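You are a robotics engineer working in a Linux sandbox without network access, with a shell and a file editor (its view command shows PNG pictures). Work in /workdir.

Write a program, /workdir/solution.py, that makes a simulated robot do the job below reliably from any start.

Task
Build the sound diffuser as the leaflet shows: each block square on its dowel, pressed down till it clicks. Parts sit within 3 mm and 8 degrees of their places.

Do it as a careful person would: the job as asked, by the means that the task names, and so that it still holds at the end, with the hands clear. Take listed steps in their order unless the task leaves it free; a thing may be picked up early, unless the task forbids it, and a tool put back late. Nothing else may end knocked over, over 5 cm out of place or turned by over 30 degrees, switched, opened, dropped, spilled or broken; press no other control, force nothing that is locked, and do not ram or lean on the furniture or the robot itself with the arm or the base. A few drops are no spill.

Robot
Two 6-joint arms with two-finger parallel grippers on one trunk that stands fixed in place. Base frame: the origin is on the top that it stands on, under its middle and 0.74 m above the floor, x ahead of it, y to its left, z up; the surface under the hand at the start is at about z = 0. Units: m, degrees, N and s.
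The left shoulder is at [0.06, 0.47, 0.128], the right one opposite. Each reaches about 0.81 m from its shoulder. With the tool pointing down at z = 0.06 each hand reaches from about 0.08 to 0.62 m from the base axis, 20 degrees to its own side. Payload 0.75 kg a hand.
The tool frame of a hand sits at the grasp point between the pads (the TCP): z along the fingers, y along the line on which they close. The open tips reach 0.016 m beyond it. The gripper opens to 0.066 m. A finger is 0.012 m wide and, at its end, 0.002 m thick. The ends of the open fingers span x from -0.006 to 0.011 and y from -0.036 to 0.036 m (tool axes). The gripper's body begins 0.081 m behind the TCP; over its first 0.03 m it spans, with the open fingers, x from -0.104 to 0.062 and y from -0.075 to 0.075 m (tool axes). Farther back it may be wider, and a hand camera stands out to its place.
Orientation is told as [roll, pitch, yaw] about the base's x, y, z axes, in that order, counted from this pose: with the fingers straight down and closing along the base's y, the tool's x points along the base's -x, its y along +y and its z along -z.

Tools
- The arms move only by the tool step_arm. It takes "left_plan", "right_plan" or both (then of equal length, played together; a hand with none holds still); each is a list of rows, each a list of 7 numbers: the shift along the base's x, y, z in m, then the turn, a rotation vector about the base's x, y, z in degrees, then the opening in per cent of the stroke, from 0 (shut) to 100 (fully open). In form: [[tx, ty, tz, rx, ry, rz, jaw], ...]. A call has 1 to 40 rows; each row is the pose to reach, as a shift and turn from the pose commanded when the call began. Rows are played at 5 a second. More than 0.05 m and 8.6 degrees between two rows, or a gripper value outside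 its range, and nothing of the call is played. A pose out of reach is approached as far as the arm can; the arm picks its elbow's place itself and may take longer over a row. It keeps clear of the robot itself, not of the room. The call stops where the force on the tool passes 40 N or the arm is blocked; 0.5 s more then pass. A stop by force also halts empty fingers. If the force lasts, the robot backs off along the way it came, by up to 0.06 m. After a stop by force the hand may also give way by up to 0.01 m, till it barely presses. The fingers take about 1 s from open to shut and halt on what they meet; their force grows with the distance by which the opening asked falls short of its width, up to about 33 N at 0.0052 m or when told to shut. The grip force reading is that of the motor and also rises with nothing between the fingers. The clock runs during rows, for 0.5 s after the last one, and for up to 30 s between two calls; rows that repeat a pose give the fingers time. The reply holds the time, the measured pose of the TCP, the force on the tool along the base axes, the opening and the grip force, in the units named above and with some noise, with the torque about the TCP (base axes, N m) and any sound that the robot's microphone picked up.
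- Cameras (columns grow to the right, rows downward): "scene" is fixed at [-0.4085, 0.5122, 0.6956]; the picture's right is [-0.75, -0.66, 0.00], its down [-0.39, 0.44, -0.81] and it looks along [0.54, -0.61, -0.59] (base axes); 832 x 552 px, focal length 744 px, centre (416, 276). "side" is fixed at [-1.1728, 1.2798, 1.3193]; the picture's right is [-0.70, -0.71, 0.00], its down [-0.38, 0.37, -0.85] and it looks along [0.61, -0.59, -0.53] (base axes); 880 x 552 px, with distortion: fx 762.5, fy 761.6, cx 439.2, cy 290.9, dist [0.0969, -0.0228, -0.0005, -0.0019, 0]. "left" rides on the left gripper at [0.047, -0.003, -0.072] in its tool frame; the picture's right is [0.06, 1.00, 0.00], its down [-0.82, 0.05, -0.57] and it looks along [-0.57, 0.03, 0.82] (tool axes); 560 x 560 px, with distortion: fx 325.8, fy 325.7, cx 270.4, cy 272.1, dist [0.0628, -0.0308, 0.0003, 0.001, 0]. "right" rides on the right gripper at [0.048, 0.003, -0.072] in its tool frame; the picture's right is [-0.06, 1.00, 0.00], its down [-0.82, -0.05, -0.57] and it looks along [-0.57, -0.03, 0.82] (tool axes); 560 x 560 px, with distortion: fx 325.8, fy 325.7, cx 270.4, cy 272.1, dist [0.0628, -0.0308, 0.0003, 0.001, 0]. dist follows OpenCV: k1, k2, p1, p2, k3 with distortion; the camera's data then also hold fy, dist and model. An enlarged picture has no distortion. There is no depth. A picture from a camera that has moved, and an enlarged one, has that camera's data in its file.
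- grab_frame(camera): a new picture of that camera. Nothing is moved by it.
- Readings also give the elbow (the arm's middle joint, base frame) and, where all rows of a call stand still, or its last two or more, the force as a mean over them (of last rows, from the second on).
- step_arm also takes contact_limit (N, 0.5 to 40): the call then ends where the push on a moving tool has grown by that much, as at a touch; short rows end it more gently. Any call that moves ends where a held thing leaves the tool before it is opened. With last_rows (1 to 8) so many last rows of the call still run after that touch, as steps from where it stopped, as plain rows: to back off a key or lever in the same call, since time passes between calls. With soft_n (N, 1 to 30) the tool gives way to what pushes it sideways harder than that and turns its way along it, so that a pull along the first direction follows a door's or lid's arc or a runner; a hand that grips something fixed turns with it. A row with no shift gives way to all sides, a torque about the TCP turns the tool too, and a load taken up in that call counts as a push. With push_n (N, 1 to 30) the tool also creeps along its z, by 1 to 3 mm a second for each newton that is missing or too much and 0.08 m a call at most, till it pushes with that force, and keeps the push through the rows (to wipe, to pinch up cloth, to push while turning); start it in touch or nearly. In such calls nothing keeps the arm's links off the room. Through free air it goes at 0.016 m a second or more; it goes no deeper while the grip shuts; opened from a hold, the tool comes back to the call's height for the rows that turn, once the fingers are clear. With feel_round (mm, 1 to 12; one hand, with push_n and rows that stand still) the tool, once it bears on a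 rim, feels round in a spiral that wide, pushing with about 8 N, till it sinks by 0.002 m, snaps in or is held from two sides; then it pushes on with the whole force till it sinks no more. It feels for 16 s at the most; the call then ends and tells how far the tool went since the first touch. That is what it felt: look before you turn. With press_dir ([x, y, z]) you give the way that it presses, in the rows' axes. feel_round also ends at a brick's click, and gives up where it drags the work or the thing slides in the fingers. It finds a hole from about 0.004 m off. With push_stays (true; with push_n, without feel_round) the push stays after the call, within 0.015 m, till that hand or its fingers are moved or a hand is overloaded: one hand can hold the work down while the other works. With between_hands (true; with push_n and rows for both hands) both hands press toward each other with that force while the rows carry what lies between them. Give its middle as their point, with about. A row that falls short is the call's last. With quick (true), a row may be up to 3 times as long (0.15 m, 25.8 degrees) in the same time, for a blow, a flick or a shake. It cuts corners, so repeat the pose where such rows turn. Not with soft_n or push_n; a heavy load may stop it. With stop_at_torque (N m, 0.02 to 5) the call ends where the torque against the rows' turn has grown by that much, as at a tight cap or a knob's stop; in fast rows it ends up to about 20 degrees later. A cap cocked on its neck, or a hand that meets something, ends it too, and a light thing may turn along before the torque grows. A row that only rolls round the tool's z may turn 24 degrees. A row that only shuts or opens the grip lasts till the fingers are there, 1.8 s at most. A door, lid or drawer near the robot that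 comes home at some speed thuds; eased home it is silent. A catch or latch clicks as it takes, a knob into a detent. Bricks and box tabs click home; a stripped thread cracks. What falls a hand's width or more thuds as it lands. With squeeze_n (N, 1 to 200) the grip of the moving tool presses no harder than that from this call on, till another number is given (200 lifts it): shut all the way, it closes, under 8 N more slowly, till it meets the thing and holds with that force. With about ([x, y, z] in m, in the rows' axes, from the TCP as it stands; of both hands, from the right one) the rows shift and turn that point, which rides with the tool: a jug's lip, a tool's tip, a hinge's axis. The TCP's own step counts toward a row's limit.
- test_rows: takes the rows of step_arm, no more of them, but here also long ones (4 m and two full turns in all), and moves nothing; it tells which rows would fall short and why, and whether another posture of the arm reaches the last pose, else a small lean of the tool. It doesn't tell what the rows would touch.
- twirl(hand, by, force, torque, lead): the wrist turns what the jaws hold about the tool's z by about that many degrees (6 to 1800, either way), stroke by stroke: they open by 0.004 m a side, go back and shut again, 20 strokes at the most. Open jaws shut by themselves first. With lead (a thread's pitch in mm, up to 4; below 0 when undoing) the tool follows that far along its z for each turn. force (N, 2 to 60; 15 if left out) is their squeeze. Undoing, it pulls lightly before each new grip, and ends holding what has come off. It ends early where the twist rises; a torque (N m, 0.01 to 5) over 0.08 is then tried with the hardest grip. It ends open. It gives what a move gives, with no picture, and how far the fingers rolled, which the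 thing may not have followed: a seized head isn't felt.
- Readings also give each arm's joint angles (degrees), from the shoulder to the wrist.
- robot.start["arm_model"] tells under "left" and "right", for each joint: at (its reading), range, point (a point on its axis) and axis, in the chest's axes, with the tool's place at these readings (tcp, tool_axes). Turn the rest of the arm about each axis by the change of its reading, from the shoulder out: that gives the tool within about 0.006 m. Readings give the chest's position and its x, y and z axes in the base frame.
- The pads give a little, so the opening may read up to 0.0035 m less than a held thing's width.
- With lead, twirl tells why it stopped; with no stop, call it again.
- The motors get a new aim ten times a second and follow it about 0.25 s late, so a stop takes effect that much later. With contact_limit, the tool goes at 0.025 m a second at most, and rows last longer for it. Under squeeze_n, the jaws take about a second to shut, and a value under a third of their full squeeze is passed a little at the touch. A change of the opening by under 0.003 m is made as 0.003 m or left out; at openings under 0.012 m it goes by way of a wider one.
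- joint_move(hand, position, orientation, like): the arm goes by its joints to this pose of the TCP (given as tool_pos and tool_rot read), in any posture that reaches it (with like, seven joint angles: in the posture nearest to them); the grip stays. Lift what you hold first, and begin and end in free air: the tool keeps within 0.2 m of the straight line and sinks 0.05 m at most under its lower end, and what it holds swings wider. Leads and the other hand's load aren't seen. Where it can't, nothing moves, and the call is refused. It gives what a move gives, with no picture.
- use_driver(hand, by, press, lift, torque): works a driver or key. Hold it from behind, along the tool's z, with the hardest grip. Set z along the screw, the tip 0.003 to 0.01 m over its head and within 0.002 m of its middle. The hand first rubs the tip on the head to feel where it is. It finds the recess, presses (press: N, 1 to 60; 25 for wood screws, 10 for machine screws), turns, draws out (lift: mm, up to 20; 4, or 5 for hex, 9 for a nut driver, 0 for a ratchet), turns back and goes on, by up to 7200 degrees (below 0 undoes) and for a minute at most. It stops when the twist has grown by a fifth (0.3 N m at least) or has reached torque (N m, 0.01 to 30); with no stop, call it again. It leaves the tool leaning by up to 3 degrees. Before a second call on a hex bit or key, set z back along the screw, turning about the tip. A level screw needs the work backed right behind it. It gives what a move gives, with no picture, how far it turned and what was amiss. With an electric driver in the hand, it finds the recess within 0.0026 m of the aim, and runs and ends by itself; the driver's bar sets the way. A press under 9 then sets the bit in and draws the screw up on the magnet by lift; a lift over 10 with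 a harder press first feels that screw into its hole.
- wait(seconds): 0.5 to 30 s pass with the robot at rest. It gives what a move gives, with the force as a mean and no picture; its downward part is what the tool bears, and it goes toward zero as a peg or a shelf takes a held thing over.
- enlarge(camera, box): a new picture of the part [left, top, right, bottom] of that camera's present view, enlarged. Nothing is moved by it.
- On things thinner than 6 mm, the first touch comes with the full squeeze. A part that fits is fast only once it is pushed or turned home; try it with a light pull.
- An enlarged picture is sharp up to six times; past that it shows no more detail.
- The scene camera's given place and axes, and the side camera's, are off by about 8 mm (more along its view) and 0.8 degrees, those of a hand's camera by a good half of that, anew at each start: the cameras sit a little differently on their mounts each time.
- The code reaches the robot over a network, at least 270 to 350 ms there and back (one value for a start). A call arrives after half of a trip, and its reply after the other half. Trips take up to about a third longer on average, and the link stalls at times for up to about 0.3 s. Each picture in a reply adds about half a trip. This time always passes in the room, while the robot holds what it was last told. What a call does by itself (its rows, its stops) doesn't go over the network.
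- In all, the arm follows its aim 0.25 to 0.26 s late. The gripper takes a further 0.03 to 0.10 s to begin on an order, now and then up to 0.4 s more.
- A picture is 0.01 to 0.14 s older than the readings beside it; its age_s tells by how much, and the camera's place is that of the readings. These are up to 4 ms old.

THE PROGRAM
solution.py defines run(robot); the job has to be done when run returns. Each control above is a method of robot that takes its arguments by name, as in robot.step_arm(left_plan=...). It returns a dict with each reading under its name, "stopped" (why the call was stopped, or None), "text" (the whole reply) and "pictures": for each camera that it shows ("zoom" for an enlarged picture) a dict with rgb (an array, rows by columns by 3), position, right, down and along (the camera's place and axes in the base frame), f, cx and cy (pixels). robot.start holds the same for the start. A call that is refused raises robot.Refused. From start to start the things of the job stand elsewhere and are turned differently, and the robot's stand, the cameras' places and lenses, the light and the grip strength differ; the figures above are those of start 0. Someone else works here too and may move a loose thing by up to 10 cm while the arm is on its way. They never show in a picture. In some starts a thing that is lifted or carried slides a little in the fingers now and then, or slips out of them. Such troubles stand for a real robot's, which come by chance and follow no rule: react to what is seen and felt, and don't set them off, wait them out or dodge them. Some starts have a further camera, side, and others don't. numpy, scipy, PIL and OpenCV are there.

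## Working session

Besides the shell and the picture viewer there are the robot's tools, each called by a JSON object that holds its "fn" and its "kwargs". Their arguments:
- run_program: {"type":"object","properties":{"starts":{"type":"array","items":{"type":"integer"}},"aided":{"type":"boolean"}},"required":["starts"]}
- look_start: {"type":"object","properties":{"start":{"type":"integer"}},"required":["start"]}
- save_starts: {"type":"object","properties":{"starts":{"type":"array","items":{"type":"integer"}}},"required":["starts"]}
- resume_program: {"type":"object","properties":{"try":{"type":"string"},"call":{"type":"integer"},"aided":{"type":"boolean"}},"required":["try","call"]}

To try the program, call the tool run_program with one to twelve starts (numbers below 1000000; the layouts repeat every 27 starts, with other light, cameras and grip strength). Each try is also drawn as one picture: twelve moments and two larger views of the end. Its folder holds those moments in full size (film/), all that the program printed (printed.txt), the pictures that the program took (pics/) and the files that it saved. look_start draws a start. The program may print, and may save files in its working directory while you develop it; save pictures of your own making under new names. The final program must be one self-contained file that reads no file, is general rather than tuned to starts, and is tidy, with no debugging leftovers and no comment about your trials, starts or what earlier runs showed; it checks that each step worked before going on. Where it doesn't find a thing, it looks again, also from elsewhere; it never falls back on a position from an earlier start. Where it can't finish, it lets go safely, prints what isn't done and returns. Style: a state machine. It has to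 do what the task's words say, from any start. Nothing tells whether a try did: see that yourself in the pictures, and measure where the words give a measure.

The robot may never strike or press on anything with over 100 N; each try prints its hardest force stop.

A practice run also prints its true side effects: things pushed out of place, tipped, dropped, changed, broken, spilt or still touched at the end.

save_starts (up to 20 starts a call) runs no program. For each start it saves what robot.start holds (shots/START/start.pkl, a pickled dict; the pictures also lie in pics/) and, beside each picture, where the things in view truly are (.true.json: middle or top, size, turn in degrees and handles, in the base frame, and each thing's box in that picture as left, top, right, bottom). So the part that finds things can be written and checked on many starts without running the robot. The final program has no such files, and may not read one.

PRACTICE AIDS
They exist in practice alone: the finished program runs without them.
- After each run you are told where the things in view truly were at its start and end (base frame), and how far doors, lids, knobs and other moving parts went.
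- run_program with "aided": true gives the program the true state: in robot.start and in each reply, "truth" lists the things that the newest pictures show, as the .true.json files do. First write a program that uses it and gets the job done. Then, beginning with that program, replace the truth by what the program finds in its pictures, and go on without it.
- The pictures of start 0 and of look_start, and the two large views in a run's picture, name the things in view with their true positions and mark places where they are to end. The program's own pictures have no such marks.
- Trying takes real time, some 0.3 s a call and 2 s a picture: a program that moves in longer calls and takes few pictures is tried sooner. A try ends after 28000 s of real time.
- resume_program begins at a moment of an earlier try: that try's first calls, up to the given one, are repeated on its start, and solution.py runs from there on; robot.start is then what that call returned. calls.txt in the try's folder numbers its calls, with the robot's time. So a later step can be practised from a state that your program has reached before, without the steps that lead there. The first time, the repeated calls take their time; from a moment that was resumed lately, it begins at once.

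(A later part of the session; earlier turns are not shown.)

```bash
cd /workdir/dev; cat src/a_base.py src/b_vision.py
```

```text
"""Builds the sound diffuser: twenty blocks, each pressed on to its dowel in the leaflet's order.

Each arm first calibrates its joints and its camera on the board, then the table is surveyed. A block
that lies on its side is stood up on a free spot, hole down, taken again from above, lined up with its
dowel by eye and pressed till it clicks. Lengths are in metres, angles in radians, poses are 4 x 4.
"""
import contextlib
import functools
import itertools
from collections import Counter, namedtuple

import cv2
import numpy as np
from scipy.ndimage import distance_transform_edt, gaussian_filter, map_coordinates
from scipy.optimize import least_squares
from scipy.sparse.csgraph import dijkstra
from scipy.spatial.transform import Rotation

# ---------------------------------------------------------------------------------------- the kit

DEG = np.pi / 180
WIDTH = 0.038
HOLE = 0.009
LENGTH = {"cream": 0.03, "yellow": 0.05, "red": 0.07, "teal": 0.09, "brown": 0.11}  # in the order of the steps
LEAFLET = (("red", "cream", "teal", "yellow", "brown"),  # "from above", with the hangers at the top
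           ("teal", "brown", "red", "cream", "yellow"),
           ("cream", "yellow", "teal", "brown", "red"),
           ("brown", "red", "cream", "yellow", "teal"))
SLOTS = list(itertools.product(range(4), range(5)))
PITCH = 0.04
FIRST_ROW = 0.052                           # the board's frame: middle of its face, y toward the hangers
SLAB = np.array([0.11, 0.098, 0.011])       # half sizes
FACE_Z = 0.027
DOWEL_HEIGHT = 0.013
DOWEL_RADIUS, DOWEL_TIP = 0.004, 0.00275    # of the shank and of the chamfered tip
HANGER = np.array([0.009, 0.021, 0.001])    # half sizes
HANGER_AT = (0.07, 0.099)

# --------------------------------------------------------------------------------------- geometry

X, Y, Z = np.eye(3)
CORNERS = np.array(list(itertools.product((-1, 1), repeat=3)), float)
LATTICE = np.array([point for point in itertools.product(np.linspace(-1, 1, 5), repeat=3) if max(map(abs, point)) == 1])


def rx(a):
    c, s = np.cos(a), np.sin(a)
    return np.array([[1, 0, 0], [0, c, -s], [0, s, c]])


def ry(a):
    c, s = np.cos(a), np.sin(a)
    return np.array([[c, 0, s], [0, 1, 0], [-s, 0, c]])


def rz(a):
    c, s = np.cos(a), np.sin(a)
    return np.array([[c, -s, 0], [s, c, 0], [0, 0, 1]])


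def frame(rotation=np.eye(3), place=(0, 0, 0)):
    pose = np.eye(4)
    pose[:3, :3] = rotation
    pose[:3, 3] = place
    return pose


def shift(x=0.0, y=0.0, z=0.0):
    return frame(place=(x, y, z))


def inverse(pose):
    return frame(pose[:3, :3].T, -pose[:3, :3].T @ pose[:3, 3])


def apply(pose, points):
    return np.asarray(points) @ pose[:3, :3].T + pose[:3, 3]


def difference(pose, origin):
    """The turn and the shift, in base axes, that lead from origin to pose."""
    turn = cv2.Rodrigues(pose[:3, :3] @ origin[:3, :3].T)[0].ravel()
    return np.concatenate([turn, pose[:3, 3] - origin[:3, 3]])


def displaced(pose, step):
    """The pose after a turn about its own origin and a shift; undoes difference()."""
    step = np.asarray(step, float)
    return frame(cv2.Rodrigues(step[:3])[0] @ pose[:3, :3], pose[:3, 3] + step[3:])


def distance(a, b):
    return float(np.linalg.norm(a[:3, 3] - b[:3, 3]))


def angle(a, b):
    return float(np.linalg.norm(difference(a, b)[:3]))


def heading(vector):
    return float(np.arctan2(vector[1], vector[0]))


def slot_pose(slot):
    """The foot of a dowel in the board's frame."""
    return shift(PITCH * (slot[1] - 2), FIRST_ROW - PITCH * slot[0])


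def seat_pose(colour, slot):
    """The middle of a block that is pressed home, in the board's frame."""
    return slot_pose(slot) @ shift(z=LENGTH[colour] / 2)


# ------------------------------------------------------------------------------------- kinematics

SHOULDER = {"left": np.array([0.06, 0.47, 0.128]), "right": np.array([0.06, -0.47, 0.128])}
OUTWARD = {"left": 1, "right": -1}
MIRROR = {"left": np.array([-1, 1, 1, -1, 1, -1]), "right": np.ones(6)}
UPPER_ARM, ELBOW_BEND, FOREARM, HAND = 0.30585, 11.227 * DEG, 0.3, 0.1997
DOWN = np.diag([-1.0, 1.0, -1.0])
WRIST_TO_TOOL = np.array([[0.0, 0, 1], [0, 1, 0], [-1, 0, 0]])
JOINT_LOW = np.array([-170, -98, 22, -168, 18, -168]) * DEG     # clear of the stops and the singular postures
JOINT_HIGH = np.array([170, 64, 165, 168, 120, 168]) * DEG
STROKE = 0.066
TIP = 0.016                                                     # of the fingers, beyond the tool's origin


def tool_axes(yaw, lean=0.0, roll=0.0):
    """Fingers down, leaning toward the heading yaw, with the camera on the side that they lean away from."""
    return rz(yaw) @ ry(-lean) @ rx(roll) @ DOWN


def linkage(side, q):
    """The elbow, the wrist and the tool's pose at these joint angles."""
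    base = rz(q[0])
    elbow = SHOULDER[side] + base @ ry(q[1] + ELBOW_BEND)[:, 2] * UPPER_ARM
    forearm = base @ ry(q[1] + q[2] - np.pi / 2)
    wrist = elbow + forearm[:, 0] * FOREARM
    hand = forearm @ rx(q[3]) @ ry(q[4]) @ rx(q[5])
    return elbow, wrist, frame(hand @ WRIST_TO_TOOL, wrist + hand[:, 0] * HAND)


def forward(side, q):
    return linkage(side, q)[2]


def solve(side, pose):
    """Joint angles for a tool pose, elbow up; a wrist out of reach gives the stretched arm."""
    hand = pose[:3, :3] @ WRIST_TO_TOOL.T
    wrist = pose[:3, 3] - hand[:, 0] * HAND - SHOULDER[side]
    span = min(max(float(wrist @ wrist), 0.01) ** 0.5, UPPER_ARM + FOREARM - 1e-6)
    at_shoulder = np.arccos((UPPER_ARM ** 2 + span ** 2 - FOREARM ** 2) / (2 * UPPER_ARM * span))
    at_elbow = np.arccos((UPPER_ARM ** 2 + FOREARM ** 2 - span ** 2) / (2 * UPPER_ARM * FOREARM))
    q0 = heading(wrist)
    q1 = np.arctan2(np.hypot(wrist[0], wrist[1]), wrist[2]) - at_shoulder - ELBOW_BEND
    q2 = ELBOW_BEND + np.pi - at_elbow
    rest = (rz(q0) @ ry(q1 + q2 - np.pi / 2)).T @ hand
    return np.array([q0, q1, q2, np.arctan2(rest[1, 0], -rest[2, 0]), np.arccos(min(max(rest[0, 0], -1), 1)),
                     np.arctan2(rest[0, 1], rest[0, 2])])


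def reach(side, pose, margin=0.0):
    """Joint angles for a pose that the arm takes with ease, or None."""
    q = solve(side, pose)
    return q if (q > JOINT_LOW + margin).all() and (q < JOINT_HIGH - margin).all() else None


def jacobian(side, q, point=(0, 0, 0)):
    """Turn and shift of a point of the tool for each joint."""
    at = shift(*point)
    pose = forward(side, q) @ at
    return np.array([difference(forward(side, q + 1e-4 * e) @ at, pose) for e in np.eye(6)]).T / 1e-4


def weight_torque(q):
    """What the arm's own weight asks of each joint, in N m."""
    forearm = ry(q[1] + q[2] - np.pi / 2)
    pitch = forearm @ rx(q[3]) @ ry(q[4])
    hand = pitch @ rx(q[5]) @ [0.09, 0, 0.015]
    wrist = 8.83 * np.array([-hand[1], hand[0], 0])
    elbow = wrist[1] + 4.15 * forearm[0, 0]
    shoulder = elbow + 22.4 * UPPER_ARM * np.sin(q[1] + ELBOW_BEND)
    return np.array([0, shoulder, elbow, wrist @ forearm[:, 0], wrist @ pitch[:, 1], wrist @ pitch[:, 0]])


# ----------------------------------------------------------------------------------------- vision

FINGER = np.array([(x, y, z) for z, xs, ys in ((0.016, (-0.006, 0.011), (0, 0.003)),     # on +y, from its pad outward
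                                               (-0.01, (-0.014, 0.018), (0.001, 0.012)),
                                               (-0.045, (-0.026, 0.032), (0.003, 0.025)),
                                               (-0.06, (-0.027, 0.032), (0.004, 0.025))) for x in xs for y in ys])


class Box:
    """A rigid box: the pose of its middle, its half sizes and the name of its colour."""

    def __init__(self, colour, pose, half):
        self.colour, self.pose, self.half = colour, pose, np.asarray(half, float)

    def corners(self):
        return apply(self.pose, CORNERS * self.half)

    def moved(self, motion):
        return Box(self.colour, motion @ self.pose, self.half)


class Block(Box):
    """A block; its z runs along its length, and hole is the evidence that the hole is in the -z end."""

    def __init__(self, colour, pose):
        super().__init__(colour, pose, (WIDTH / 2, WIDTH / 2, LENGTH[colour] / 2))
        self.hole = 0.0
        self.failures = 0

    def add_evidence(self, hole):
        """Turns the frame over where the hole turns out to be in the other end."""
        self.hole += hole
        if self.hole < 0:
            self.pose, self.hole = self.pose @ frame(rx(np.pi)), -self.hole


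def colour_classes(rgb, table):
    """Masks by colour. table is the table's (log red / green, log blue / green, green) in the same light."""
    log = np.log(rgb + 4)
    a = log[..., 0] - log[..., 1] - table[0]
    b = log[..., 2] - log[..., 1] - table[1]
    bright = rgb[..., 1] / table[2]
    warm = (a > 0.13) & (a < 0.68)
    reddish = b > 0.31 - 1.12 * a
    glaring = rgb[..., 0] > 235
    wood = (warm & ~reddish | glaring & (a < 0.3)) & (b > -0.6) & (bright > 0.3)
    return {"table": (abs(a) < 0.11) & (b > -0.3) & (b < 0.1) & (bright < 1.9) & ~glaring,
            "teal": a < -0.2,
            "red": a > 0.68,
            "yellow": warm & (b < -0.5),
            "brown": warm & (a > 0.25) & (b > -0.5) & (reddish | (bright < 0.5)),
            "cream": wood,
            "wood": wood}


class View:
    """One picture of a hand's camera, with what the arm read when it was taken."""

    def __init__(self, picture, side, reading, gap, table):
        self.rgb = np.array(picture["rgb"], np.uint8)
        self.focal = np.array([picture["f"], picture.get("fy", picture["f"])])
        self.centre = np.array([picture["cx"], picture["cy"]]) - 0.5
        self.dist = np.array(picture.get("dist", np.zeros(5)), float)
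        self.size = np.array(self.rgb.shape[1::-1])
        self.side, self.reading, self.gap = side, reading, gap
        self.pose = self.tool = self.fingers = None
        smooth = cv2.GaussianBlur(np.float32(self.rgb), (0, 0), 0.9)
        log = np.log(smooth[::3, ::3] + 4).reshape(-1, 3)
        tone = np.column_stack([log[:, 0] - log[:, 1], log[:, 2] - log[:, 1], smooth[::3, ::3, 1].ravel()])
        green = (abs(tone[:, 0] - table[0]) < 0.1) & (abs(tone[:, 1] - table[1]) < 0.15) & (tone[:, 2] > 40)
        self.table = np.median(tone[green], axis=0) if green.sum() > 600 else table
        self.masks = colour_classes(smooth, self.table)

    def place(self, tool, mount):
        """Sets where the camera was, and masks the fingers."""
        self.tool, self.pose = tool, tool @ mount
        mask = np.zeros(self.rgb.shape[:2], np.uint8)
        for sign in (-1, 1):
            outline = self.project(apply(tool, (FINGER + Y * self.gap / 2) * [1, sign, 1]))
            cv2.fillConvexPoly(mask, cv2.convexHull(outline.clip(-5000, 5000).astype(np.int32)), 1)
        self.fingers = cv2.dilate(mask, np.ones((13, 13), np.uint8)) > 0

    def project(self, points):
        local = (points - self.pose[:3, 3]) @ self.pose[:3, :3]
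        depth = np.maximum(local[..., 2], 1e-4)
        x, y = local[..., 0] / depth, local[..., 1] / depth
        r = np.minimum(x * x + y * y, 2.5)
        k1, k2, p1, p2 = self.dist[:4]
        radial = 1 + r * (k1 + k2 * r)
        xy = np.clip(x * y, -2, 2)
        return np.stack([x * radial + 2 * p1 * xy + p2 * (r + 2 * np.minimum(x * x, 2.5)),
                         y * radial + 2 * p2 * xy + p1 * (r + 2 * np.minimum(y * y, 2.5))], -1) * self.focal + self.centre

    def pixels(self, points, behind_fingers=False):
        """Rows and columns of these points, and which of them the picture shows."""
        uv = self.project(points)
        shown = ((uv > 4) & (uv < self.size - 5)).all(-1)
        index = np.where(shown[..., None], uv + 0.5, 0).astype(int)
        index = index[..., 1], index[..., 0]
        return index, shown if behind_fingers else shown & ~self.fingers[index]

    def cells(self):
        """pixels() for each of the LEVELS above the grid."""
        return (self.pixels(GRID.points(z)) for z in LEVELS)

    def sample(self, uv):
        return np.float32(cv2.remap(self.rgb, np.float32(uv), None, cv2.INTER_LINEAR, borderMode=cv2.BORDER_REPLICATE))

    def covered(self, boxes, margin):
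        """The pixels of these boxes, grown by a margin."""
        mask = np.zeros(self.rgb.shape[:2], np.uint8)
        for box in boxes:
            points = apply(box.pose, LATTICE * (box.half + margin))
            local = apply(inverse(self.pose), points)
            points = points[np.hypot(local[:, 0], local[:, 1]) < 3 * local[:, 2]]
            if len(points):
                cv2.fillConvexPoly(mask, cv2.convexHull(self.project(points).astype(np.int32)), 1)
        return mask > 0

    def hidden(self, points, boxes):
        """Which points have one of these boxes between them and the camera."""
        hidden = np.zeros(len(points), bool)
        rays = points - self.pose[:3, 3]
        short = 1 - 0.003 / np.linalg.norm(rays, axis=1)
        for box in boxes:
            eye = (self.pose[:3, 3] - box.pose[:3, 3]) @ box.pose[:3, :3]
            local = rays @ box.pose[:3, :3] + 1e-12
            half = box.half + 0.0006
            low, high = (-half - eye) / local, (half - eye) / local
            enter, leave = np.minimum(low, high).max(1), np.maximum(low, high).min(1)
            hidden |= (enter < leave) & (enter < short) & (leave > 0)
        return hidden


def box_edges(view, box):
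    """Samples on the edges that face the camera: rows of point, direction, inner point, is it the outline."""
    eye = apply(inverse(box.pose), view.pose[:3, 3])
    rows = [np.zeros((0, 10))]
    for k, si, sj in itertools.product(range(3), (-1, 1), (-1, 1)):
        i, j = (k + 1) % 3, (k + 2) % 3
        faces = int(si * eye[i] > box.half[i]) + int(sj * eye[j] > box.half[j])
        if faces:
            ends = np.zeros((2, 3))
            ends[:, i], ends[:, j], ends[:, k] = si * box.half[i], sj * box.half[j], (-box.half[k], box.half[k])
            span = np.linalg.norm(np.diff(view.project(apply(box.pose, ends)), axis=0))
            count = int(np.clip(span / 10, 1, 40))
            points = ends[0] + (np.arange(count)[:, None] + 0.75) / (count + 0.5) * (ends[1] - ends[0])
            rows.append(np.column_stack([apply(box.pose, points), np.tile(box.pose[:3, k], (count, 1)),
                                         apply(box.pose, points * 0.99), np.full(count, faces == 1)]))
    return np.vstack(rows)


def dowel_edges(view, tips):
    """The same rows for dowels: round their flat tips, and along their outlines."""
    ahead = (tips - view.pose[:3, 3]) * [1, 1, 0]
    ahead /= np.linalg.norm(ahead, axis=1, keepdims=True)
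    chamfer = DOWEL_RADIUS - DOWEL_TIP

    def rows(turn, radius, depth, upright=False):
        out, middle = ahead @ rz(turn * DEG).T, tips - Z * depth
        return np.column_stack([middle + out * radius, np.cross(Z, out) * (not upright) + Z * upright, middle, np.ones(len(tips))])

    tip = [rows(turn, DOWEL_TIP, 0) for turn in range(0, 360, 45)]
    outline = ([rows(turn, DOWEL_RADIUS, depth, True) for turn in (-92, 92) for depth in (0.004, 0.009)]
               + [rows(turn, DOWEL_RADIUS, DOWEL_HEIGHT) for turn in (135, 180, 225)]
               + [rows(turn, DOWEL_RADIUS, chamfer) for turn in (-55, 55)])
    return [("tip", np.vstack(tip), None), ("dowel", np.vstack(outline), None)]


def find_edges(view, rows, colour, radius):
    """Searches across each sample for steps in colour: the normals, up to three places on each, their weights."""
    uv = view.project(rows[:, :3])
    along = view.project(rows[:, :3] + 1e-3 * rows[:, 3:6]) - uv
    along /= np.linalg.norm(along, axis=1, keepdims=True) + 1e-12
    normal = along[:, ::-1] * [-1, 1]
    normal *= np.sign(((uv - view.project(rows[:, 6:9])) * normal).sum(1, keepdims=True))
    across = np.arange(-radius - 2.5, radius + 2.6, 0.5)
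    strip = np.arange(-3, 4) if colour in view.masks else np.arange(-1, 2)
    grid = uv[:, None, None] + across[:, None, None] * normal[:, None, None] + strip[:, None] * along[:, None, None]
    profile = view.sample(grid.reshape(len(uv), -1, 2)).reshape(len(uv), len(across), len(strip), 3).mean(2)
    step = profile[:, 7:-3] - profile[:, 3:-7]
    strength = np.linalg.norm(step, axis=2)
    inside, outside = colour_classes(profile[:, :-10], view.table), colour_classes(profile[:, 10:], view.table)
    contrast = strength / (profile[:, 5:-5].mean(2) + 25)
    if colour in view.masks:
        own = inside[colour] | (profile[:, :-10].max(2) < 32) & ~inside["table"]
        alike = outside[colour] | (profile[:, 10:].max(2) < 32) & ~outside["table"]
        weight = np.clip((contrast - 0.05) / 0.2, 0, 1) * own * np.where(rows[:, 9:] > 0, np.where(outside[colour], 0.35, 1), alike)
    else:
        wood = inside["wood"] | inside["brown"]
        weight = np.clip((contrast - 0.04) / 0.15, 0, 1) * wood * np.where(step.sum(2) < 0, *((1, 0) if colour == "tip" else (0.5, 0.8)))
    before, peak, after = strength[:, :-2], strength[:, 1:-1], strength[:, 2:]
    weight = weight[:, 1:-1] * ((peak >= before) & (peak > after))
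    offset = across[6:-6] + np.clip(0.25 * (before - after) / np.minimum(before - 2 * peak + after, -1e-6), -0.5, 0.5)
    best = np.argsort(-weight, axis=1)[:, :3]
    places = np.take_along_axis(offset, best, 1) + (uv * normal).sum(1, keepdims=True)
    return normal, places, np.take_along_axis(weight, best, 1)


class Fit:
    """A rigid thing's pose, fitted to the edges in one view.

    parts are its boxes and dowels the tips of its bare dowels, both in its own frame; spread is how far
    (turn, shift) the guess may be off, along the tool's axes if the thing is held; radii are the search
    widths in pixels, and others may hide it.
    support is the share of the expected edges that were found, count their number.
    """

    def __init__(self, view, guess, parts, spread, radii, others=(), dowels=(), held=False):
        self.pose, self.support, self.count = guess, 0.0, 0.0
        axes = np.kron(np.eye(2), view.tool[:3, :3] if held else np.eye(3))
        prior = axes @ np.diag(spread ** -2) @ axes.T
        for radius in radii:
            boxes = [part.moved(self.pose) for part in parts]
            groups = [(box.colour, box_edges(view, box), box) for box in boxes if box.colour != "brass"]
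            groups += dowel_edges(view, apply(self.pose, dowels)) if len(dowels) else []
            found = []
            for colour, rows, owner in groups:
                rows = rows[view.pixels(rows[:, :3], held)[1]]
                if owner is None:
                    size = DOWEL_RADIUS * view.focal[0] / np.linalg.norm(rows[:, :3] - view.pose[:3, 3], axis=1)
                    rows = rows[size > (radius if colour == "tip" else max(radius, 6))]
                rows = rows[~view.hidden(rows[:, :3], [box for box in [*boxes, *others] if box is not owner])]
                if len(rows):
                    found.append((apply(inverse(self.pose), rows[:, :3]), *find_edges(view, rows, colour, radius)))
            if not found:
                return
            local, normal, places, weights = map(np.concatenate, zip(*found))
            for sigma in np.geomspace(radius / 1.5, max(0.7, radius / 6), 6):
                points = apply(self.pose, local)
                seen = (view.project(points + 1e-5 * np.eye(4, 3, -1)[:, None]) * normal).sum(2)
                slope = (seen[1:] - seen[0]).T / 1e-5
                errors = places - seen[0][:, None]
                share = weights * np.exp(-0.5 * (errors / sigma) ** 2)
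                total = share.sum(1)
                error = (share * errors).sum(1) / (total + 1e-12)
                trust = total / (total + 0.15) * weights.max(1) / sigma ** 2
                design = np.hstack([np.cross(points - self.pose[:3, 3], slope), slope])
                pull = design.T @ (trust * error) - prior @ difference(self.pose, guess)
                self.pose = displaced(self.pose, np.linalg.solve(design.T @ (design * trust[:, None]) + prior, pull))
            hit = ((abs(errors) < 1.0) & (weights > 0.1)).any(1)
            self.support, self.count = float(hit.mean()), int(hit.sum())


def fit_block(view, block, spread, radii, others=(), held=False):
    return Fit(view, block.pose, [Box(block.colour, np.eye(4), block.half)], spread, radii, others, held=held)


def spread(tilt, yaw, level, height):
    """Six standard deviations from degrees and millimetres."""
    return np.array([tilt * DEG, tilt * DEG, yaw * DEG, level / 1000, level / 1000, height / 1000])


class Board:
    """The dowel board and the blocks that are on it, by slot and in its own frame."""

    def __init__(self, pose):
        self.pose = pose
        self.seated = {}

    def parts(self):
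        hangers = [Box("brass", shift(sign * HANGER_AT[0], HANGER_AT[1], HANGER[2]), HANGER) for sign in (-1, 1)]
        return [Box("wood", shift(z=-SLAB[2]), SLAB), *hangers, *self.seated.values()]

    def boxes(self):
        return [part.moved(self.pose) for part in self.parts()]

    def open_slots(self, colour):
        return [slot for slot in SLOTS if LEAFLET[slot[0]][slot[1]] == colour and slot not in self.seated]

    def neighbours(self, slot):
        """The heights of the blocks round a slot, by their direction."""
        return {(column - slot[1], slot[0] - row): LENGTH[block.colour] for (row, column), block in self.seated.items()
                if max(abs(row - slot[0]), abs(column - slot[1])) == 1}

    def dowels(self):
        return np.array([slot_pose(slot)[:3, 3] + Z * DOWEL_HEIGHT for slot in SLOTS if slot not in self.seated])

    def fit(self, view, doubt, radii, others=(), guess=None):
        return Fit(view, self.pose if guess is None else guess, self.parts(), doubt, radii, others, self.dowels())

    def refit(self, view, others):
        """The best fit within a few millimetres of the board's last pose."""
        level = frame(rz(heading(self.pose[:3, 0])), (*self.pose[:2, 3], FACE_Z))
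        steps = [0 * X] + [rz(turn * DEG) @ X * 0.003 for turn in range(0, 360, 60)]
        fits = [self.fit(view, spread(0.3, 0.5, 2, 1), (8, 4, 2), others, shift(*step) @ level) for step in steps]
        if max(fit.support for fit in fits) < 0.55:
            fits.append(self.fit(view, spread(0.3, 3, 8, 1), (24, 12, 8, 4, 2), others, level))
        return max(fits, key=lambda fit: fit.count)

    def search(self, view, radius, turn, others=()):
        """The best fit within this radius and this turn of the board's last pose."""
        face = LATTICE[LATTICE[:, 2] == 1] * [1, 1, 0]
        rim = face[abs(face).max(1) == 1]
        marks = [("wood", "table", face * (SLAB - 0.006)), ("table", "wood", rim * (SLAB + 0.016))]
        marks += [(block.colour, "table", apply(block.pose, face[[6, 8, 16, 18]] * block.half + Z * block.half[2]))
                  for block in self.seated.values()]
        steps = np.arange(-radius, radius + 0.001, 0.01)
        places = np.array([(*(self.pose[:2, 3] + step), FACE_Z) for step in itertools.product(steps, steps)])
        best = []
        for yaw in heading(self.pose[:3, 0]) + np.arange(-turn, turn + DEG, 5 * DEG):
            score = 0
            for colour, foil, points in marks:
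                index, shown = view.pixels(places[:, None] + points @ rz(yaw).T)
                score = score + ((view.masks[colour][index] - 1.5 * view.masks[foil][index]) * shown).sum(1)
            best.append((score.max(), frame(rz(yaw), places[score.argmax()])))
        guesses = [guess for _, guess in sorted(best, key=lambda pair: -pair[0])[:4]]
        if turn > np.pi / 4:
            guesses = [guess @ frame(rz(k * np.pi / 2)) for guess in guesses[:2] for k in range(4)]
        fits = [self.fit(view, spread(4, 5, 15, 15), (24, 12, 6, 3, 3), others, guess) for guess in guesses]
        return max(fits, key=lambda fit: fit.count)


class Grid:
    """Square cells over the table; rows run along x, columns along y."""

    def __init__(self, cell, low=(-0.12, -0.76), high=(0.8, 0.8)):
        self.cell, self.low = cell, np.array(low)
        self.shape = tuple(int(n) for n in np.ceil((np.array(high) - low) / cell))

    def points(self, z=0.0):
        x, y = np.indices(self.shape) * self.cell + self.low[:, None, None]
        return np.stack([x, y, np.full(self.shape, z)], -1)

    def index(self, points):
        index = np.clip((points[..., :2] - self.low) / self.cell + 0.5, 0, np.array(self.shape) - 1).astype(int)
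        return index[..., 0], index[..., 1]

    def fill(self, image, points, value):
        """Paints the convex hull of these points."""
        cells = (points[:, 1::-1] - self.low[::-1]) / self.cell
        cv2.fillConvexPoly(image, cv2.convexHull((cells * 16).astype(np.int32)), value, shift=4)

    def rectangles(self, inner, outer, half, yaws, rim, count):
        """The best (score, place, yaw) of rectangles with inner inside and outer on a rim round them."""
        radius = int((np.hypot(*half) + rim) / self.cell) + 1
        cells = (np.indices((2 * radius + 1,) * 2).transpose(1, 2, 0) - radius) * self.cell
        scores = np.zeros((len(yaws), *self.shape), np.float32)
        for score, yaw in zip(scores, yaws):
            beyond = (abs(cells @ rz(yaw)[:2, :2]) - half).max(2)
            for image, kernel, share in ((inner, beyond < 0, 1.0), (outer, (beyond > 0) & (beyond < rim), 0.5)):
                score += cv2.filter2D(np.float32(image), -1, np.float32(kernel * share / kernel.sum()),
                                      borderType=cv2.BORDER_CONSTANT)
        best, results = scores.max(0), []
        for _ in range(count):
            row, column = np.unravel_index(np.argmax(best), self.shape)
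            results.append((float(best[row, column]), self.low + np.array([row, column]) * self.cell,
                            yaws[np.argmax(scores[:, row, column])]))
            cv2.circle(best, (int(column), int(row)), int(0.028 / self.cell), -9, -1)
        return results


GRID = Grid(0.004)
LEVELS = (0.004, 0.014, 0.026, 0.034, 0.046, 0.066, 0.086, 0.106)
```

```bash
cd /workdir/dev; cat src/c_arm.py src/d_world.py
```

```text
# ---------------------------------------------------------------------------------------- the arms

SOFTNESS = np.array([0.29, 0.29, 0.25, 0.9, 0.9, 0.9]) * DEG            # a joint's give for each N m
SAG = SOFTNESS / 2                                                      # the same under the arm's own weight
FRICTION = np.array([0.33, 0.2, 0.42, 0.16, 0.16, 0.3]) * DEG           # how far a joint trails its aim
SHOULDER_FRICTION = 0.066 * DEG                                         # more for each N m
ROW_SHIFT, ROW_TURN = 0.04, 7 * DEG
OPEN, SHUT = 100, 0


class Trouble(Exception):
    """A step did not work; the job looks again and goes on from what it sees."""


class NoWay(Trouble):
    """An arm can't get somewhere; it hasn't moved."""


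def camera_pose(picture):
    axes = np.array([picture["right"], picture["down"], picture["along"]]).T
    return frame(Rotation.from_matrix(axes).as_matrix(), picture["position"])


def straight(side, start, end, step=ROW_SHIFT):
    """Joint angles along the straight line between two poses, a row apart."""
    change = difference(end, start)
    count = int(np.ceil(max(angle(end, start) / ROW_TURN, distance(end, start) / step, 1)))
    return [solve(side, displaced(start, change * (k + 1) / count)) for k in range(count)]


def swing(side, start, end):
    """Joint angles along the straight line between two postures, a row apart."""
    poses = [forward(side, start + (end - start) * share) for share in np.linspace(0, 1, 9)]
    rows = max(max(angle(a, b) / ROW_TURN, distance(a, b) / ROW_SHIFT) for a, b in zip(poses, poses[1:]))
    count = int(np.ceil(max(8 * rows, 1)))
    return [start + (end - start) * (k + 1) / count for k in range(count)]


class Arm:
    """One arm. Its poses are true ones: the calibration, the sag and the joints' friction are allowed for here."""

    def __init__(self, robot, side):
        self.robot, self.side = robot, side
        self.offsets = np.zeros(6)
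        self.jaw = OPEN
        self.clicked = False
        self.take(robot.start)
        self.command = self.aim(self.q)
        self.given_mount = self.mount = inverse(self.pose) @ camera_pose(robot.start["pictures"][side])

    @property
    def q(self):
        return self.reading + self.offsets

    @property
    def pose(self):
        return forward(self.side, self.q)

    def take(self, reply):
        axes = Rotation.from_euler("xyz", reply[f"{self.side}_tool_rot"], degrees=True).as_matrix() @ DOWN
        self.reading = solve(self.side, frame(axes, reply[f"{self.side}_tool_pos"]))
        self.gap = reply[f"{self.side}_finger_gap"]
        self.grip_force = reply[f"{self.side}_grasp_force"]
        self.reply = reply
        self.clicked |= any(line.startswith("heard") and ("snap" in line or "click" in line)
                            for line in reply.get("text", "").splitlines())

    def aim(self, q):
        """The pose to command so that the arm hangs at these joint angles."""
        return forward(self.side, q - self.offsets - SAG * weight_torque(q))

    def jump(self, q):
        """Goes by the robot's own joint move, which also makes the commanded pose known again."""
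        aim = self.aim(q)
        like = solve(self.side, aim) * MIRROR[self.side] / DEG
        orientation = Rotation.from_matrix(aim[:3, :3] @ DOWN).as_euler("xyz", degrees=True)
        self.take(self.robot.joint_move(hand=self.side, position=aim[:3, 3].tolist(), orientation=orientation.tolist(),
                                        like=np.insert(like, 2, 0).tolist()))
        self.command = aim
        if self.reply["stopped"]:
            self.command = self.aim(self.q)
            raise Trouble(self.reply["stopped"])

    def resync(self):
        """Makes the commanded pose known again, where the robot's joint move allows that."""
        with contextlib.suppress(self.robot.Refused):
            self.jump(self.q)

    def play(self, postures, **options):
        """Plays joint angles as rows; tells whether they ran to their end."""
        aims, last = [], self.command
        for q in postures:
            aim = self.aim(q)
            count = int(max(angle(aim, last) / (8.4 * DEG), distance(aim, last) / 0.049)) + 1
            aims += [displaced(last, difference(aim, last) * (k + 1) / count) for k in range(count)]
            last = aim
        while aims:
            steps = [difference(aim, self.command) for aim in aims[:40]]
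            steps = list(itertools.takewhile(lambda step: np.linalg.norm(step[:3]) < 160 * DEG, steps))
            aims = aims[len(steps):]
            rows = [[*step[3:].tolist(), *(step[:3] / DEG).tolist(), self.jaw] for step in steps]
            self.take(self.robot.step_arm(**{f"{self.side}_plan": rows}, **options))
            self.command = displaced(self.command, steps[-1])
            if self.reply["stopped"]:
                self.command = self.aim(self.q)
                return False
        return True

    def leads(self, path):
        """The path, with each joint aimed ahead by its friction."""
        last, sense, ahead = self.q, np.zeros(6), []
        for q in path:
            moves = abs(q - last) > 0.04 * DEG
            sense, last = np.where(moves, np.sign(q - last), sense), np.where(moves, q, last)
            ahead.append(q + sense * (FRICTION + np.eye(6)[1] * SHOULDER_FRICTION * abs(weight_torque(q)[1])))
        return ahead

    def follow(self, path, trim=0.0):
        ahead = self.leads(path)
        if not self.play([*ahead[:-1], ahead[-1] + trim, ahead[-1] + trim, path[-1]]):
            raise Trouble(self.reply["stopped"])

    def line(self, pose, step=0.02):
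        self.follow(straight(self.side, self.pose, pose, step))

    def settle(self, pose, tolerance, point=np.eye(4), tries=6):
        """Corrects till a point that rides with the tool is within the tolerance; returns what is left."""
        goal, trim = solve(self.side, pose), np.zeros(6)
        for attempt in range(tries + 1):
            miss = difference(self.pose @ point, pose @ point)
            error = float(np.linalg.norm(miss * [0.04, 0.04, 0.03, 1, 1, 0.4]))
            if error < tolerance or attempt == tries:
                return error
            self.follow([goal], trim)
            trim = np.clip(trim + 0.5 * (goal - self.q), -0.5 * DEG, 0.5 * DEG)

    def give(self, q, point):
        """How far the joints have to be aimed ahead for each newton with which a point of the tool presses down."""
        return SOFTNESS * (jacobian(self.side, q, point[:3, 3])[3:].T @ -Z)

    def push(self, pose, point, force, first=0.0):
        """Presses a point that rides with the tool straight down at this pose, from a first force up to this one."""
        goal = solve(self.side, pose)
        give = self.give(goal, point)
        self.play([goal + give * load for load in (*np.arange(first + 2, force, 2), force, force)])

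    def rub(self, start, end, point, force):
        """Goes from one pose to another while a point that rides with the tool presses down with this force."""
        path = straight(self.side, start, end, 0.005)
        if not self.play([lead + self.give(q, point) * force for q, lead in zip(path, self.leads(path))]):
            raise Trouble(self.reply["stopped"])

    def grip(self, jaw):
        self.jaw = jaw
        self.take(self.robot.step_arm(**{f"{self.side}_plan": [[0, 0, 0, 0, 0, 0, jaw]] * 2}))

    def holds(self):
        return abs(self.gap - WIDTH) < 0.006 and self.grip_force > 5

    def view(self, table):
        picture = self.robot.grab_frame(camera=self.side)["pictures"][self.side]
        view = View(picture, self.side, self.reading, self.gap, table)
        self.locate(view)
        return view

    def locate(self, view):
        view.place(forward(self.side, view.reading + self.offsets), self.mount)

    def looking(self, target, reach_of_eye, axes):
        """The tool pose with these axes that has the target this far from the camera and clear of the fingers."""
        return frame(axes, target - axes @ (self.mount[:3, 3] + ry(-22 * DEG)[:, 2] * reach_of_eye))


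def calibrate(arms, board, sightings):
    """Fits the joints' offsets, the cameras' mounts and the board's place to (view, the board's pose in it) pairs."""
    sides = sorted({view.side for view, _ in sightings})
    doubt = np.concatenate([[1, 1, 1], *[[*np.full(6, 2 * DEG), *spread(0.5, 0.5, 4, 4)] for _ in sides]])

    def unpack(x):
        x = x * doubt
        settings = {side: (own[:6], displaced(arms[side].given_mount, own[6:]))
                    for side, own in zip(sides, x[3:].reshape(-1, 12))}
        return frame(rz(heading(board.pose[:3, 0]) + x[2]), (*(board.pose[:2, 3] + x[:2]), FACE_Z)), settings

    def residuals(x):
        pose, settings = unpack(x)
        errors = [difference(forward(view.side, view.reading + settings[view.side][0]) @ settings[view.side][1] @ seen, pose)
                  for view, seen in sightings]
        return np.concatenate([(errors / spread(0.15, 0.1, 0.4, 0.5)).ravel(), x])

    result = least_squares(residuals, np.zeros(len(doubt)), loss="soft_l1", f_scale=2.0)
    board.pose, settings = unpack(result.x)
    for side in sides:
        arms[side].offsets, arms[side].mount = settings[side]
    for view, _ in sightings:
        arms[view.side].locate(view)
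    return np.linalg.norm(result.fun[:6 * len(sightings)].reshape(-1, 6), axis=1)


# --------------------------------------------------------------------------------------- the table

TABLE_TONE = np.array([-0.09, -0.30, 85.0])     # a first guess; each picture refines it
LEAFLET_SLOPE = np.tan(60 * DEG)                # the leaflets face the robot and lean back
LINK_RADII = (0.025, 0.025, 0.03, 0.035)        # end of the upper arm, elbow, forearm, wrist
CLUTTER = 0.11                                  # the height of whatever can't be seen past
VOXEL = 2 * GRID.cell
UNSEEN, FREE, OTHER = 0, 1, 2
LABELS = {colour: 3 + k for k, colour in enumerate(LENGTH)}


def body_points(xs, ys, zs, margin, spacing=0.02):
    """Rows of point and margin on the surface of a box in the tool's frame."""
    axes = [np.linspace(low, high, int(np.ceil((high - low) / spacing)) + 1) for low, high in (xs, ys, zs)]
    return [(*point, margin) for point in itertools.product(*axes)
            if any(value in (axis[0], axis[-1]) for value, axis in zip(point, axes))]


BODY = np.array(body_points((-0.031, 0.031), (-0.076, 0.076), (-0.107, -0.079), 0.005, 0.03)     # rail
                + body_points((0.043, 0.065), (-0.01, 0.01), (-0.096, -0.075), 0.005, 0.025)     # camera
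                + body_points((-0.108, -0.055), (-0.026, 0.026), (-0.15, -0.105), 0.005, 0.03)   # housing opposite
                + body_points((-0.035, 0.035), (-0.035, 0.035), (-0.17, -0.12), 0.008, 0.05))    # motor
FINGER_POINTS = np.vstack([np.linspace(a, b, count, endpoint=False).reshape(-1, 3) for a, b, count in
                           zip(FINGER.reshape(-1, 4, 3), FINGER.reshape(-1, 4, 3)[1:], (4, 4, 2))])


@functools.lru_cache(maxsize=64)
def hand_points(gap):
    """The gripper as rows of point and margin."""
    fingers = np.vstack([(FINGER_POINTS + Y * gap / 2) * [1, sign, 1] for sign in (-1, 1)])
    return np.vstack([np.column_stack([fingers, np.full(len(fingers), 0.001)]), BODY])


def box_distances(points, boxes):
    """For each point the distance to the nearest box, below zero inside."""
    poses, halves = np.array([box.pose for box in boxes]), np.array([box.half for box in boxes])
    beyond = abs((points - poses[:, None, :3, 3]) @ poses[:, :3, :3]) - halves[:, None]
    return (np.sqrt((np.maximum(beyond, 0) ** 2).sum(2)) + np.minimum(beyond.max(2), 0)).min(0)


def resting(colour, place, yaw, lying):
    """A block on the table: upright, or on its side with its z toward the heading yaw."""
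    axes = rz(yaw) @ (ry(np.pi / 2) if lying else np.eye(3))
    return Block(colour, frame(axes, (*place[:2], (WIDTH if lying else LENGTH[colour]) / 2)))


def showing(view, block, others):
    """How many of a block's surface samples the view should show, and the shares in its colour and the table's."""
    points = apply(block.pose, LATTICE[(abs(LATTICE) == 1).sum(1) == 1] * block.half)
    index, shown = view.pixels(points)
    shown &= ~view.hidden(points, [block, *others])
    count = max(int(shown.sum()), 1)
    return count, view.masks[block.colour][index][shown].sum() / count, view.masks["table"][index][shown].sum() / count


def nearer_end(camera, block):
    """Which end of a block faces a camera, and the angle that a hole there would take up, the narrow way."""
    eye = apply(inverse(block.pose), camera[:3, 3])
    end = np.sign(eye[2])
    ray = eye - Z * end * block.half[2]
    return end, HOLE * end * ray[2] / (ray @ ray)


def hole_evidence(view, block, others):
    """Above zero where the view speaks for the hole being in the -z end, below zero for the +z end."""
    end, size = nearer_end(view.pose, block)
    size *= view.focal[0]
    turn = np.arange(12) * np.pi / 6
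    ring = np.column_stack([np.cos(turn), np.sin(turn), 0 * turn])
    points = apply(block.pose, np.vstack([ring * 0.001, ring * 0.0025, ring * 0.01]) + Z * end * block.half[2])
    if size < 4 or not view.pixels(points)[1].all() or view.hidden(points, others).any():
        return 0.0
    light = view.sample(view.project(points)[None]).sum(2)[0] + 6
    ratio = np.percentile(light[:24], 35) / np.median(light[24:])
    return float(-end * np.clip((0.8 - ratio) / 0.15, -1, 1) * min(size / 10, 3))


def likely_poses(views, votes, half):
    """Poses of a box whose points gather the most votes; votes has an image for each view."""
    def tally(points):
        return sum(image[index] * shown for image, (index, shown) in zip(votes, (view.pixels(points) for view in views)))

    places = np.array([GRID.points(z)[::2, ::2] for z in np.arange(0.02, 0.16, VOXEL)])
    scores = gaussian_filter(np.array([tally(layer) for layer in places]), 1)
    body = np.array(list(itertools.product((-0.85, 0, 0.85), repeat=3))) * half
    random, poses = np.random.default_rng(0), []
    for _ in range(5):
        seed = places.reshape(-1, 3)[scores.argmax()]
        scores[np.linalg.norm(places - seed, axis=3) < 0.04] = -np.inf
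        turns, middles = Rotation.random(20, random), np.tile(seed, (20, 1))
        for size in (3, 1, 0.6, 0.35, 0.2, 0.1):
            parents = np.arange(800) % 20
            turns = Rotation.from_rotvec(random.normal(0, 0.4 * size, (800, 3))) * turns[parents]
            middles = middles[parents] + random.normal(0, 0.009 * min(size, 1), (800, 3))
            best = np.argsort(-tally(body @ turns.as_matrix().transpose(0, 2, 1) + middles[:, None]).sum(1))[:20]
            turns, middles = turns[best], middles[best]
        poses += [frame(turns[k].as_matrix(), middles[k]) for k in (0, 4, 9, 19)]
    return poses


class World:
    """What is known of the table: the board, the loose blocks, and the heights of everything else."""

    def __init__(self):
        self.board = Board(shift(0.3, 0, FACE_Z))           # where to look for it first
        self.blocks = []
        self.tone = TABLE_TONE
        self.mishaps = {side: [] for side in SHOULDER}      # tool poses at which something went wrong
        x, y, _ = np.moveaxis(GRID.points(), -1, 0)
        self.chart(np.where((y < -0.555) | (x > 0.68), 1.0, np.clip((x - 0.46) * LEAFLET_SLOPE, CLUTTER, 0.3)))

    def chart(self, heights):
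        """Takes a new map of heights, adds the robot's own post and bases, and measures the space round it all."""
        x, y, _ = np.moveaxis(GRID.points(), -1, 0)
        radius = np.hypot(np.maximum(x, 0), y)
        heights = np.where(radius < 0.06, (radius < 0.05) * (0.11 + 4 * np.clip(0.026 - x, 0, 1)), heights)
        radius = np.hypot(np.maximum(x - SHOULDER["left"][0], 0), abs(y) - SHOULDER["left"][1])
        bases = np.select([radius < 0.052, radius < 0.085, radius < 0.11], [0.3, 0.18, 0.145])
        self.heights = np.float32(np.where((radius < 0.135) & (heights < 1), bases, heights))
        solid = cv2.dilate(self.heights, np.ones((2, 2)), anchor=(0, 0))[::2, ::2, None] > np.arange(0.001, 0.5, VOXEL)
        self.space = np.float32(np.where(solid, 0.5 - distance_transform_edt(solid), distance_transform_edt(~solid) - 0.5) * VOXEL)

    def boxes(self, without=None):
        return self.board.boxes() + [block for block in self.blocks if block is not without]

    def obstacles(self, without=None):
        dowels = [Box("wood", self.board.pose @ slot_pose(slot), (HOLE / 2, HOLE / 2, DOWEL_HEIGHT))
                  for slot in SLOTS if slot not in self.board.seated]
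        return dowels + self.boxes(without)

    def room(self, points, boxes):
        """For each point the distance to the nearest of the mapped things and these boxes, below zero inside."""
        index = (points - [*(GRID.low + GRID.cell / 2), VOXEL / 2]) / VOXEL
        room = map_coordinates(self.space, index.T, order=1, mode="nearest")
        return np.minimum(room, box_distances(points, boxes)) if boxes else room

    def has_room(self, block, boxes):
        return self.room(apply(block.pose, LATTICE * block.half), boxes).min() > 0.008

    def clearances(self, side, q, points, boxes):
        """How far the arm's links in this posture, and these (point, margin) rows on its tool, stay from everything."""
        elbow, wrist, tool = linkage(side, q)
        crook = SHOULDER[side] + rz(q[0]) @ ry(q[1])[:, 2] * 0.3
        at = np.vstack([crook, elbow, (elbow + wrist) / 2, wrist, apply(tool, points[:, :3])])
        room = self.room(at, [box for box in boxes if distance(box.pose, tool) < 0.3])
        return np.minimum(room, at[:, 2]) - np.append(LINK_RADII, points[:, 3])

    def clearance(self, side, q, points, boxes):
        return float(self.clearances(side, q, points, boxes).min())

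    def labels(self, view, boxes):
        """What the view shows at each level above each cell; the given boxes count as OTHER."""
        image = np.full(view.rgb.shape[:2], OTHER, np.uint8)
        for colour, label in LABELS.items():
            image[view.masks[colour]] = label
        image[view.covered(boxes, 0.002)] = OTHER
        image[view.masks["table"]] = FREE
        return np.array([image[index] * shown for index, shown in view.cells()])

    def find_blocks(self, views):
        """Adds the blocks that these views show resting on the table and that aren't known yet."""
        labels = np.array([self.labels(view, self.boxes()) for view in views])
        guesses = []
        for colour, lying in itertools.product(self.missing(), (True, False)):
            height = WIDTH if lying else LENGTH[colour]
            foot, top = labels[:, 0], labels[:, np.argmin(abs(np.array(LEVELS) - height + 0.004))]
            seen = ((foot != UNSEEN) & (top != UNSEEN) & ((foot != OTHER) | (top != OTHER))).sum(0) + 0.5
            own = ((foot == LABELS[colour]) & (top == LABELS[colour])).sum(0) / seen
            free = ((foot == FREE) | (top == FREE)).sum(0) / seen
            half = np.array([LENGTH[colour] if lying else WIDTH, WIDTH]) / 2
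            yaws = np.arange(0, 180 if lying else 90, 10) * DEG
            guesses += [(score, resting(colour, place, yaw, lying))
                        for score, place, yaw in GRID.rectangles(own - free, free - own, half, yaws, 0.012, 10)
                        if score > 0.45]
        self.admit([(score + merit, block) for score, block in guesses if (merit := self.confirm(block, views)) > 0.5], views)

    def find_fallen(self, views):
        """Adds the missing blocks that have come to rest on something else, at any angle."""
        for colour in self.missing():
            blocks = [box for box in self.boxes() if box.colour in LENGTH]
            votes = [np.select([view.masks[colour] & ~view.covered([box for box in blocks if box.colour == colour], 0.002),
                                view.masks["table"], view.covered(blocks, 0.002)], [1, -3, -0.3], -1.5) for view in views]
            guesses = likely_poses(views, votes, Block(colour, np.eye(4)).half)
            found = [Block(colour, pose) for pose in guesses]
            for block in found:
                self.confirm(block, views, spread(8, 8, 6, 6), (16, 8, 4, 2))
            self.admit([(merit, block) for block in found if (merit := self.confirm(block, views)) > 0.6], views)

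    def confirm(self, block, views, doubt=spread(0.3, 8, 5, 1.5), radii=(8, 4, 2)):
        """Fits a guess to the views that show it best; returns how well it agrees with them."""
        others = self.boxes(block)
        ranked = []
        for view in views:
            count, own, _ = showing(view, block, others)
            if count >= 9:
                ranked.append((count * own / distance(view.pose, block.pose), view))
        merits = []
        for _, view in sorted(ranked, key=lambda pair: -pair[0])[:3][::-1]:
            fit = fit_block(view, block, doubt, radii, others)
            merits.append(fit.support * min(fit.count / 12, 1))
            if merits[-1] > 0.5:
                block.pose = fit.pose
        return float(np.mean(sorted(merits)[-2:])) if merits else 0.0

    def admit(self, found, views):
        """Takes over the best of these (merit, block) pairs, as far as they are missing and fit in."""
        known = len(self.blocks)
        for _, block in sorted(found, key=lambda pair: -pair[0]):
            core = apply(block.pose, LATTICE * (block.half - 0.007))
            if block.colour in self.missing() and core[:, 2].min() > 0 and box_distances(core, self.boxes()).min() > 0:
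                self.blocks.append(block)
        for block in self.blocks[known:]:
            block.add_evidence(sum(hole_evidence(view, block, self.boxes(block)) for view in views))
            GRID.fill(self.heights, apply(block.pose, CORNERS * (block.half + 0.008)), 0)
        if len(self.blocks) > known:
            self.chart(self.heights)

    def forget(self, views, suspect=None):
        """Drops the loose blocks that these views show to be gone, and a suspect that they don't confirm."""
        gone = []
        for block in self.blocks:
            shares = [showing(view, block, self.boxes(block)) for view in views if distance(view.pose, block.pose) < 0.45]
            tables = [table for count, _, table in shares if count >= 9]
            if tables and np.median(tables) > 0.4 or block is suspect and self.confirm(block, views) < 0.7:
                gone.append(block)
        self.blocks = [block for block in self.blocks if block not in gone]
        return gone

    def missing(self):
        """The colours of the blocks that aren't accounted for."""
        known = Counter(block.colour for block in [*self.blocks, *self.board.seated.values()])
        return sorted(Counter(itertools.chain(*LEAFLET)) - known)

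    def seat(self, block, slot):
        self.blocks = [other for other in self.blocks if other is not block]
        self.board.seated[slot] = Box(block.colour, seat_pose(block.colour, slot), block.half)

    def carve(self, views):
        """Maps everything but the board and the blocks: a column ends where the table is seen through it."""
        free, seen = np.zeros((2, len(LEVELS), *GRID.shape))
        for view in views:
            telling = view.masks["table"] | ~view.covered(self.boxes(), 0.004)
            for level, (index, shown) in enumerate(view.cells()):
                free[level] += view.masks["table"][index] & shown
                seen[level] += telling[index] & shown
        empty = free > np.minimum(0.4 * seen, 2 + 0.1 * seen)
        lowest = empty.argmax(0)
        heights = np.float32(np.where(empty.any(0), np.array(LEVELS)[lowest], CLUTTER))
        heights[empty.any(0) & (np.take_along_axis(seen.cumsum(0) - seen, lowest[None], 0)[0] == 0)] = 0
        for box in self.boxes():
            GRID.fill(heights, apply(box.pose, CORNERS * (box.half + 0.008)), 0)
        heights = cv2.morphologyEx(cv2.medianBlur(heights, 3), cv2.MORPH_CLOSE, np.ones((5, 5)))
        x, y, _ = np.moveaxis(GRID.points(), -1, 0)
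        table = heights == 0
        screened = cv2.morphologyEx(np.uint8(~table & (x > 0.44) & (x < 0.66) & (y > -0.5)), cv2.MORPH_OPEN, np.ones((19, 61)))
        if screened.any():
            foot = screened.any(1).argmax()
            heights[foot - 7:foot][heights[foot - 7:foot] > LEVELS[-1]] = 0
            heights[foot:] = np.minimum((x[foot:] - x[foot - 1]) * LEAFLET_SLOPE, 0.28) * screened[foot + 4]
        heights[x < 0] = 0
        walls = (y < y[0, table.sum(0) > 15].min()) | (x > x[table.sum(1) > 15, 0].max())
        self.chart(np.where(walls, 1.0, heights))
```

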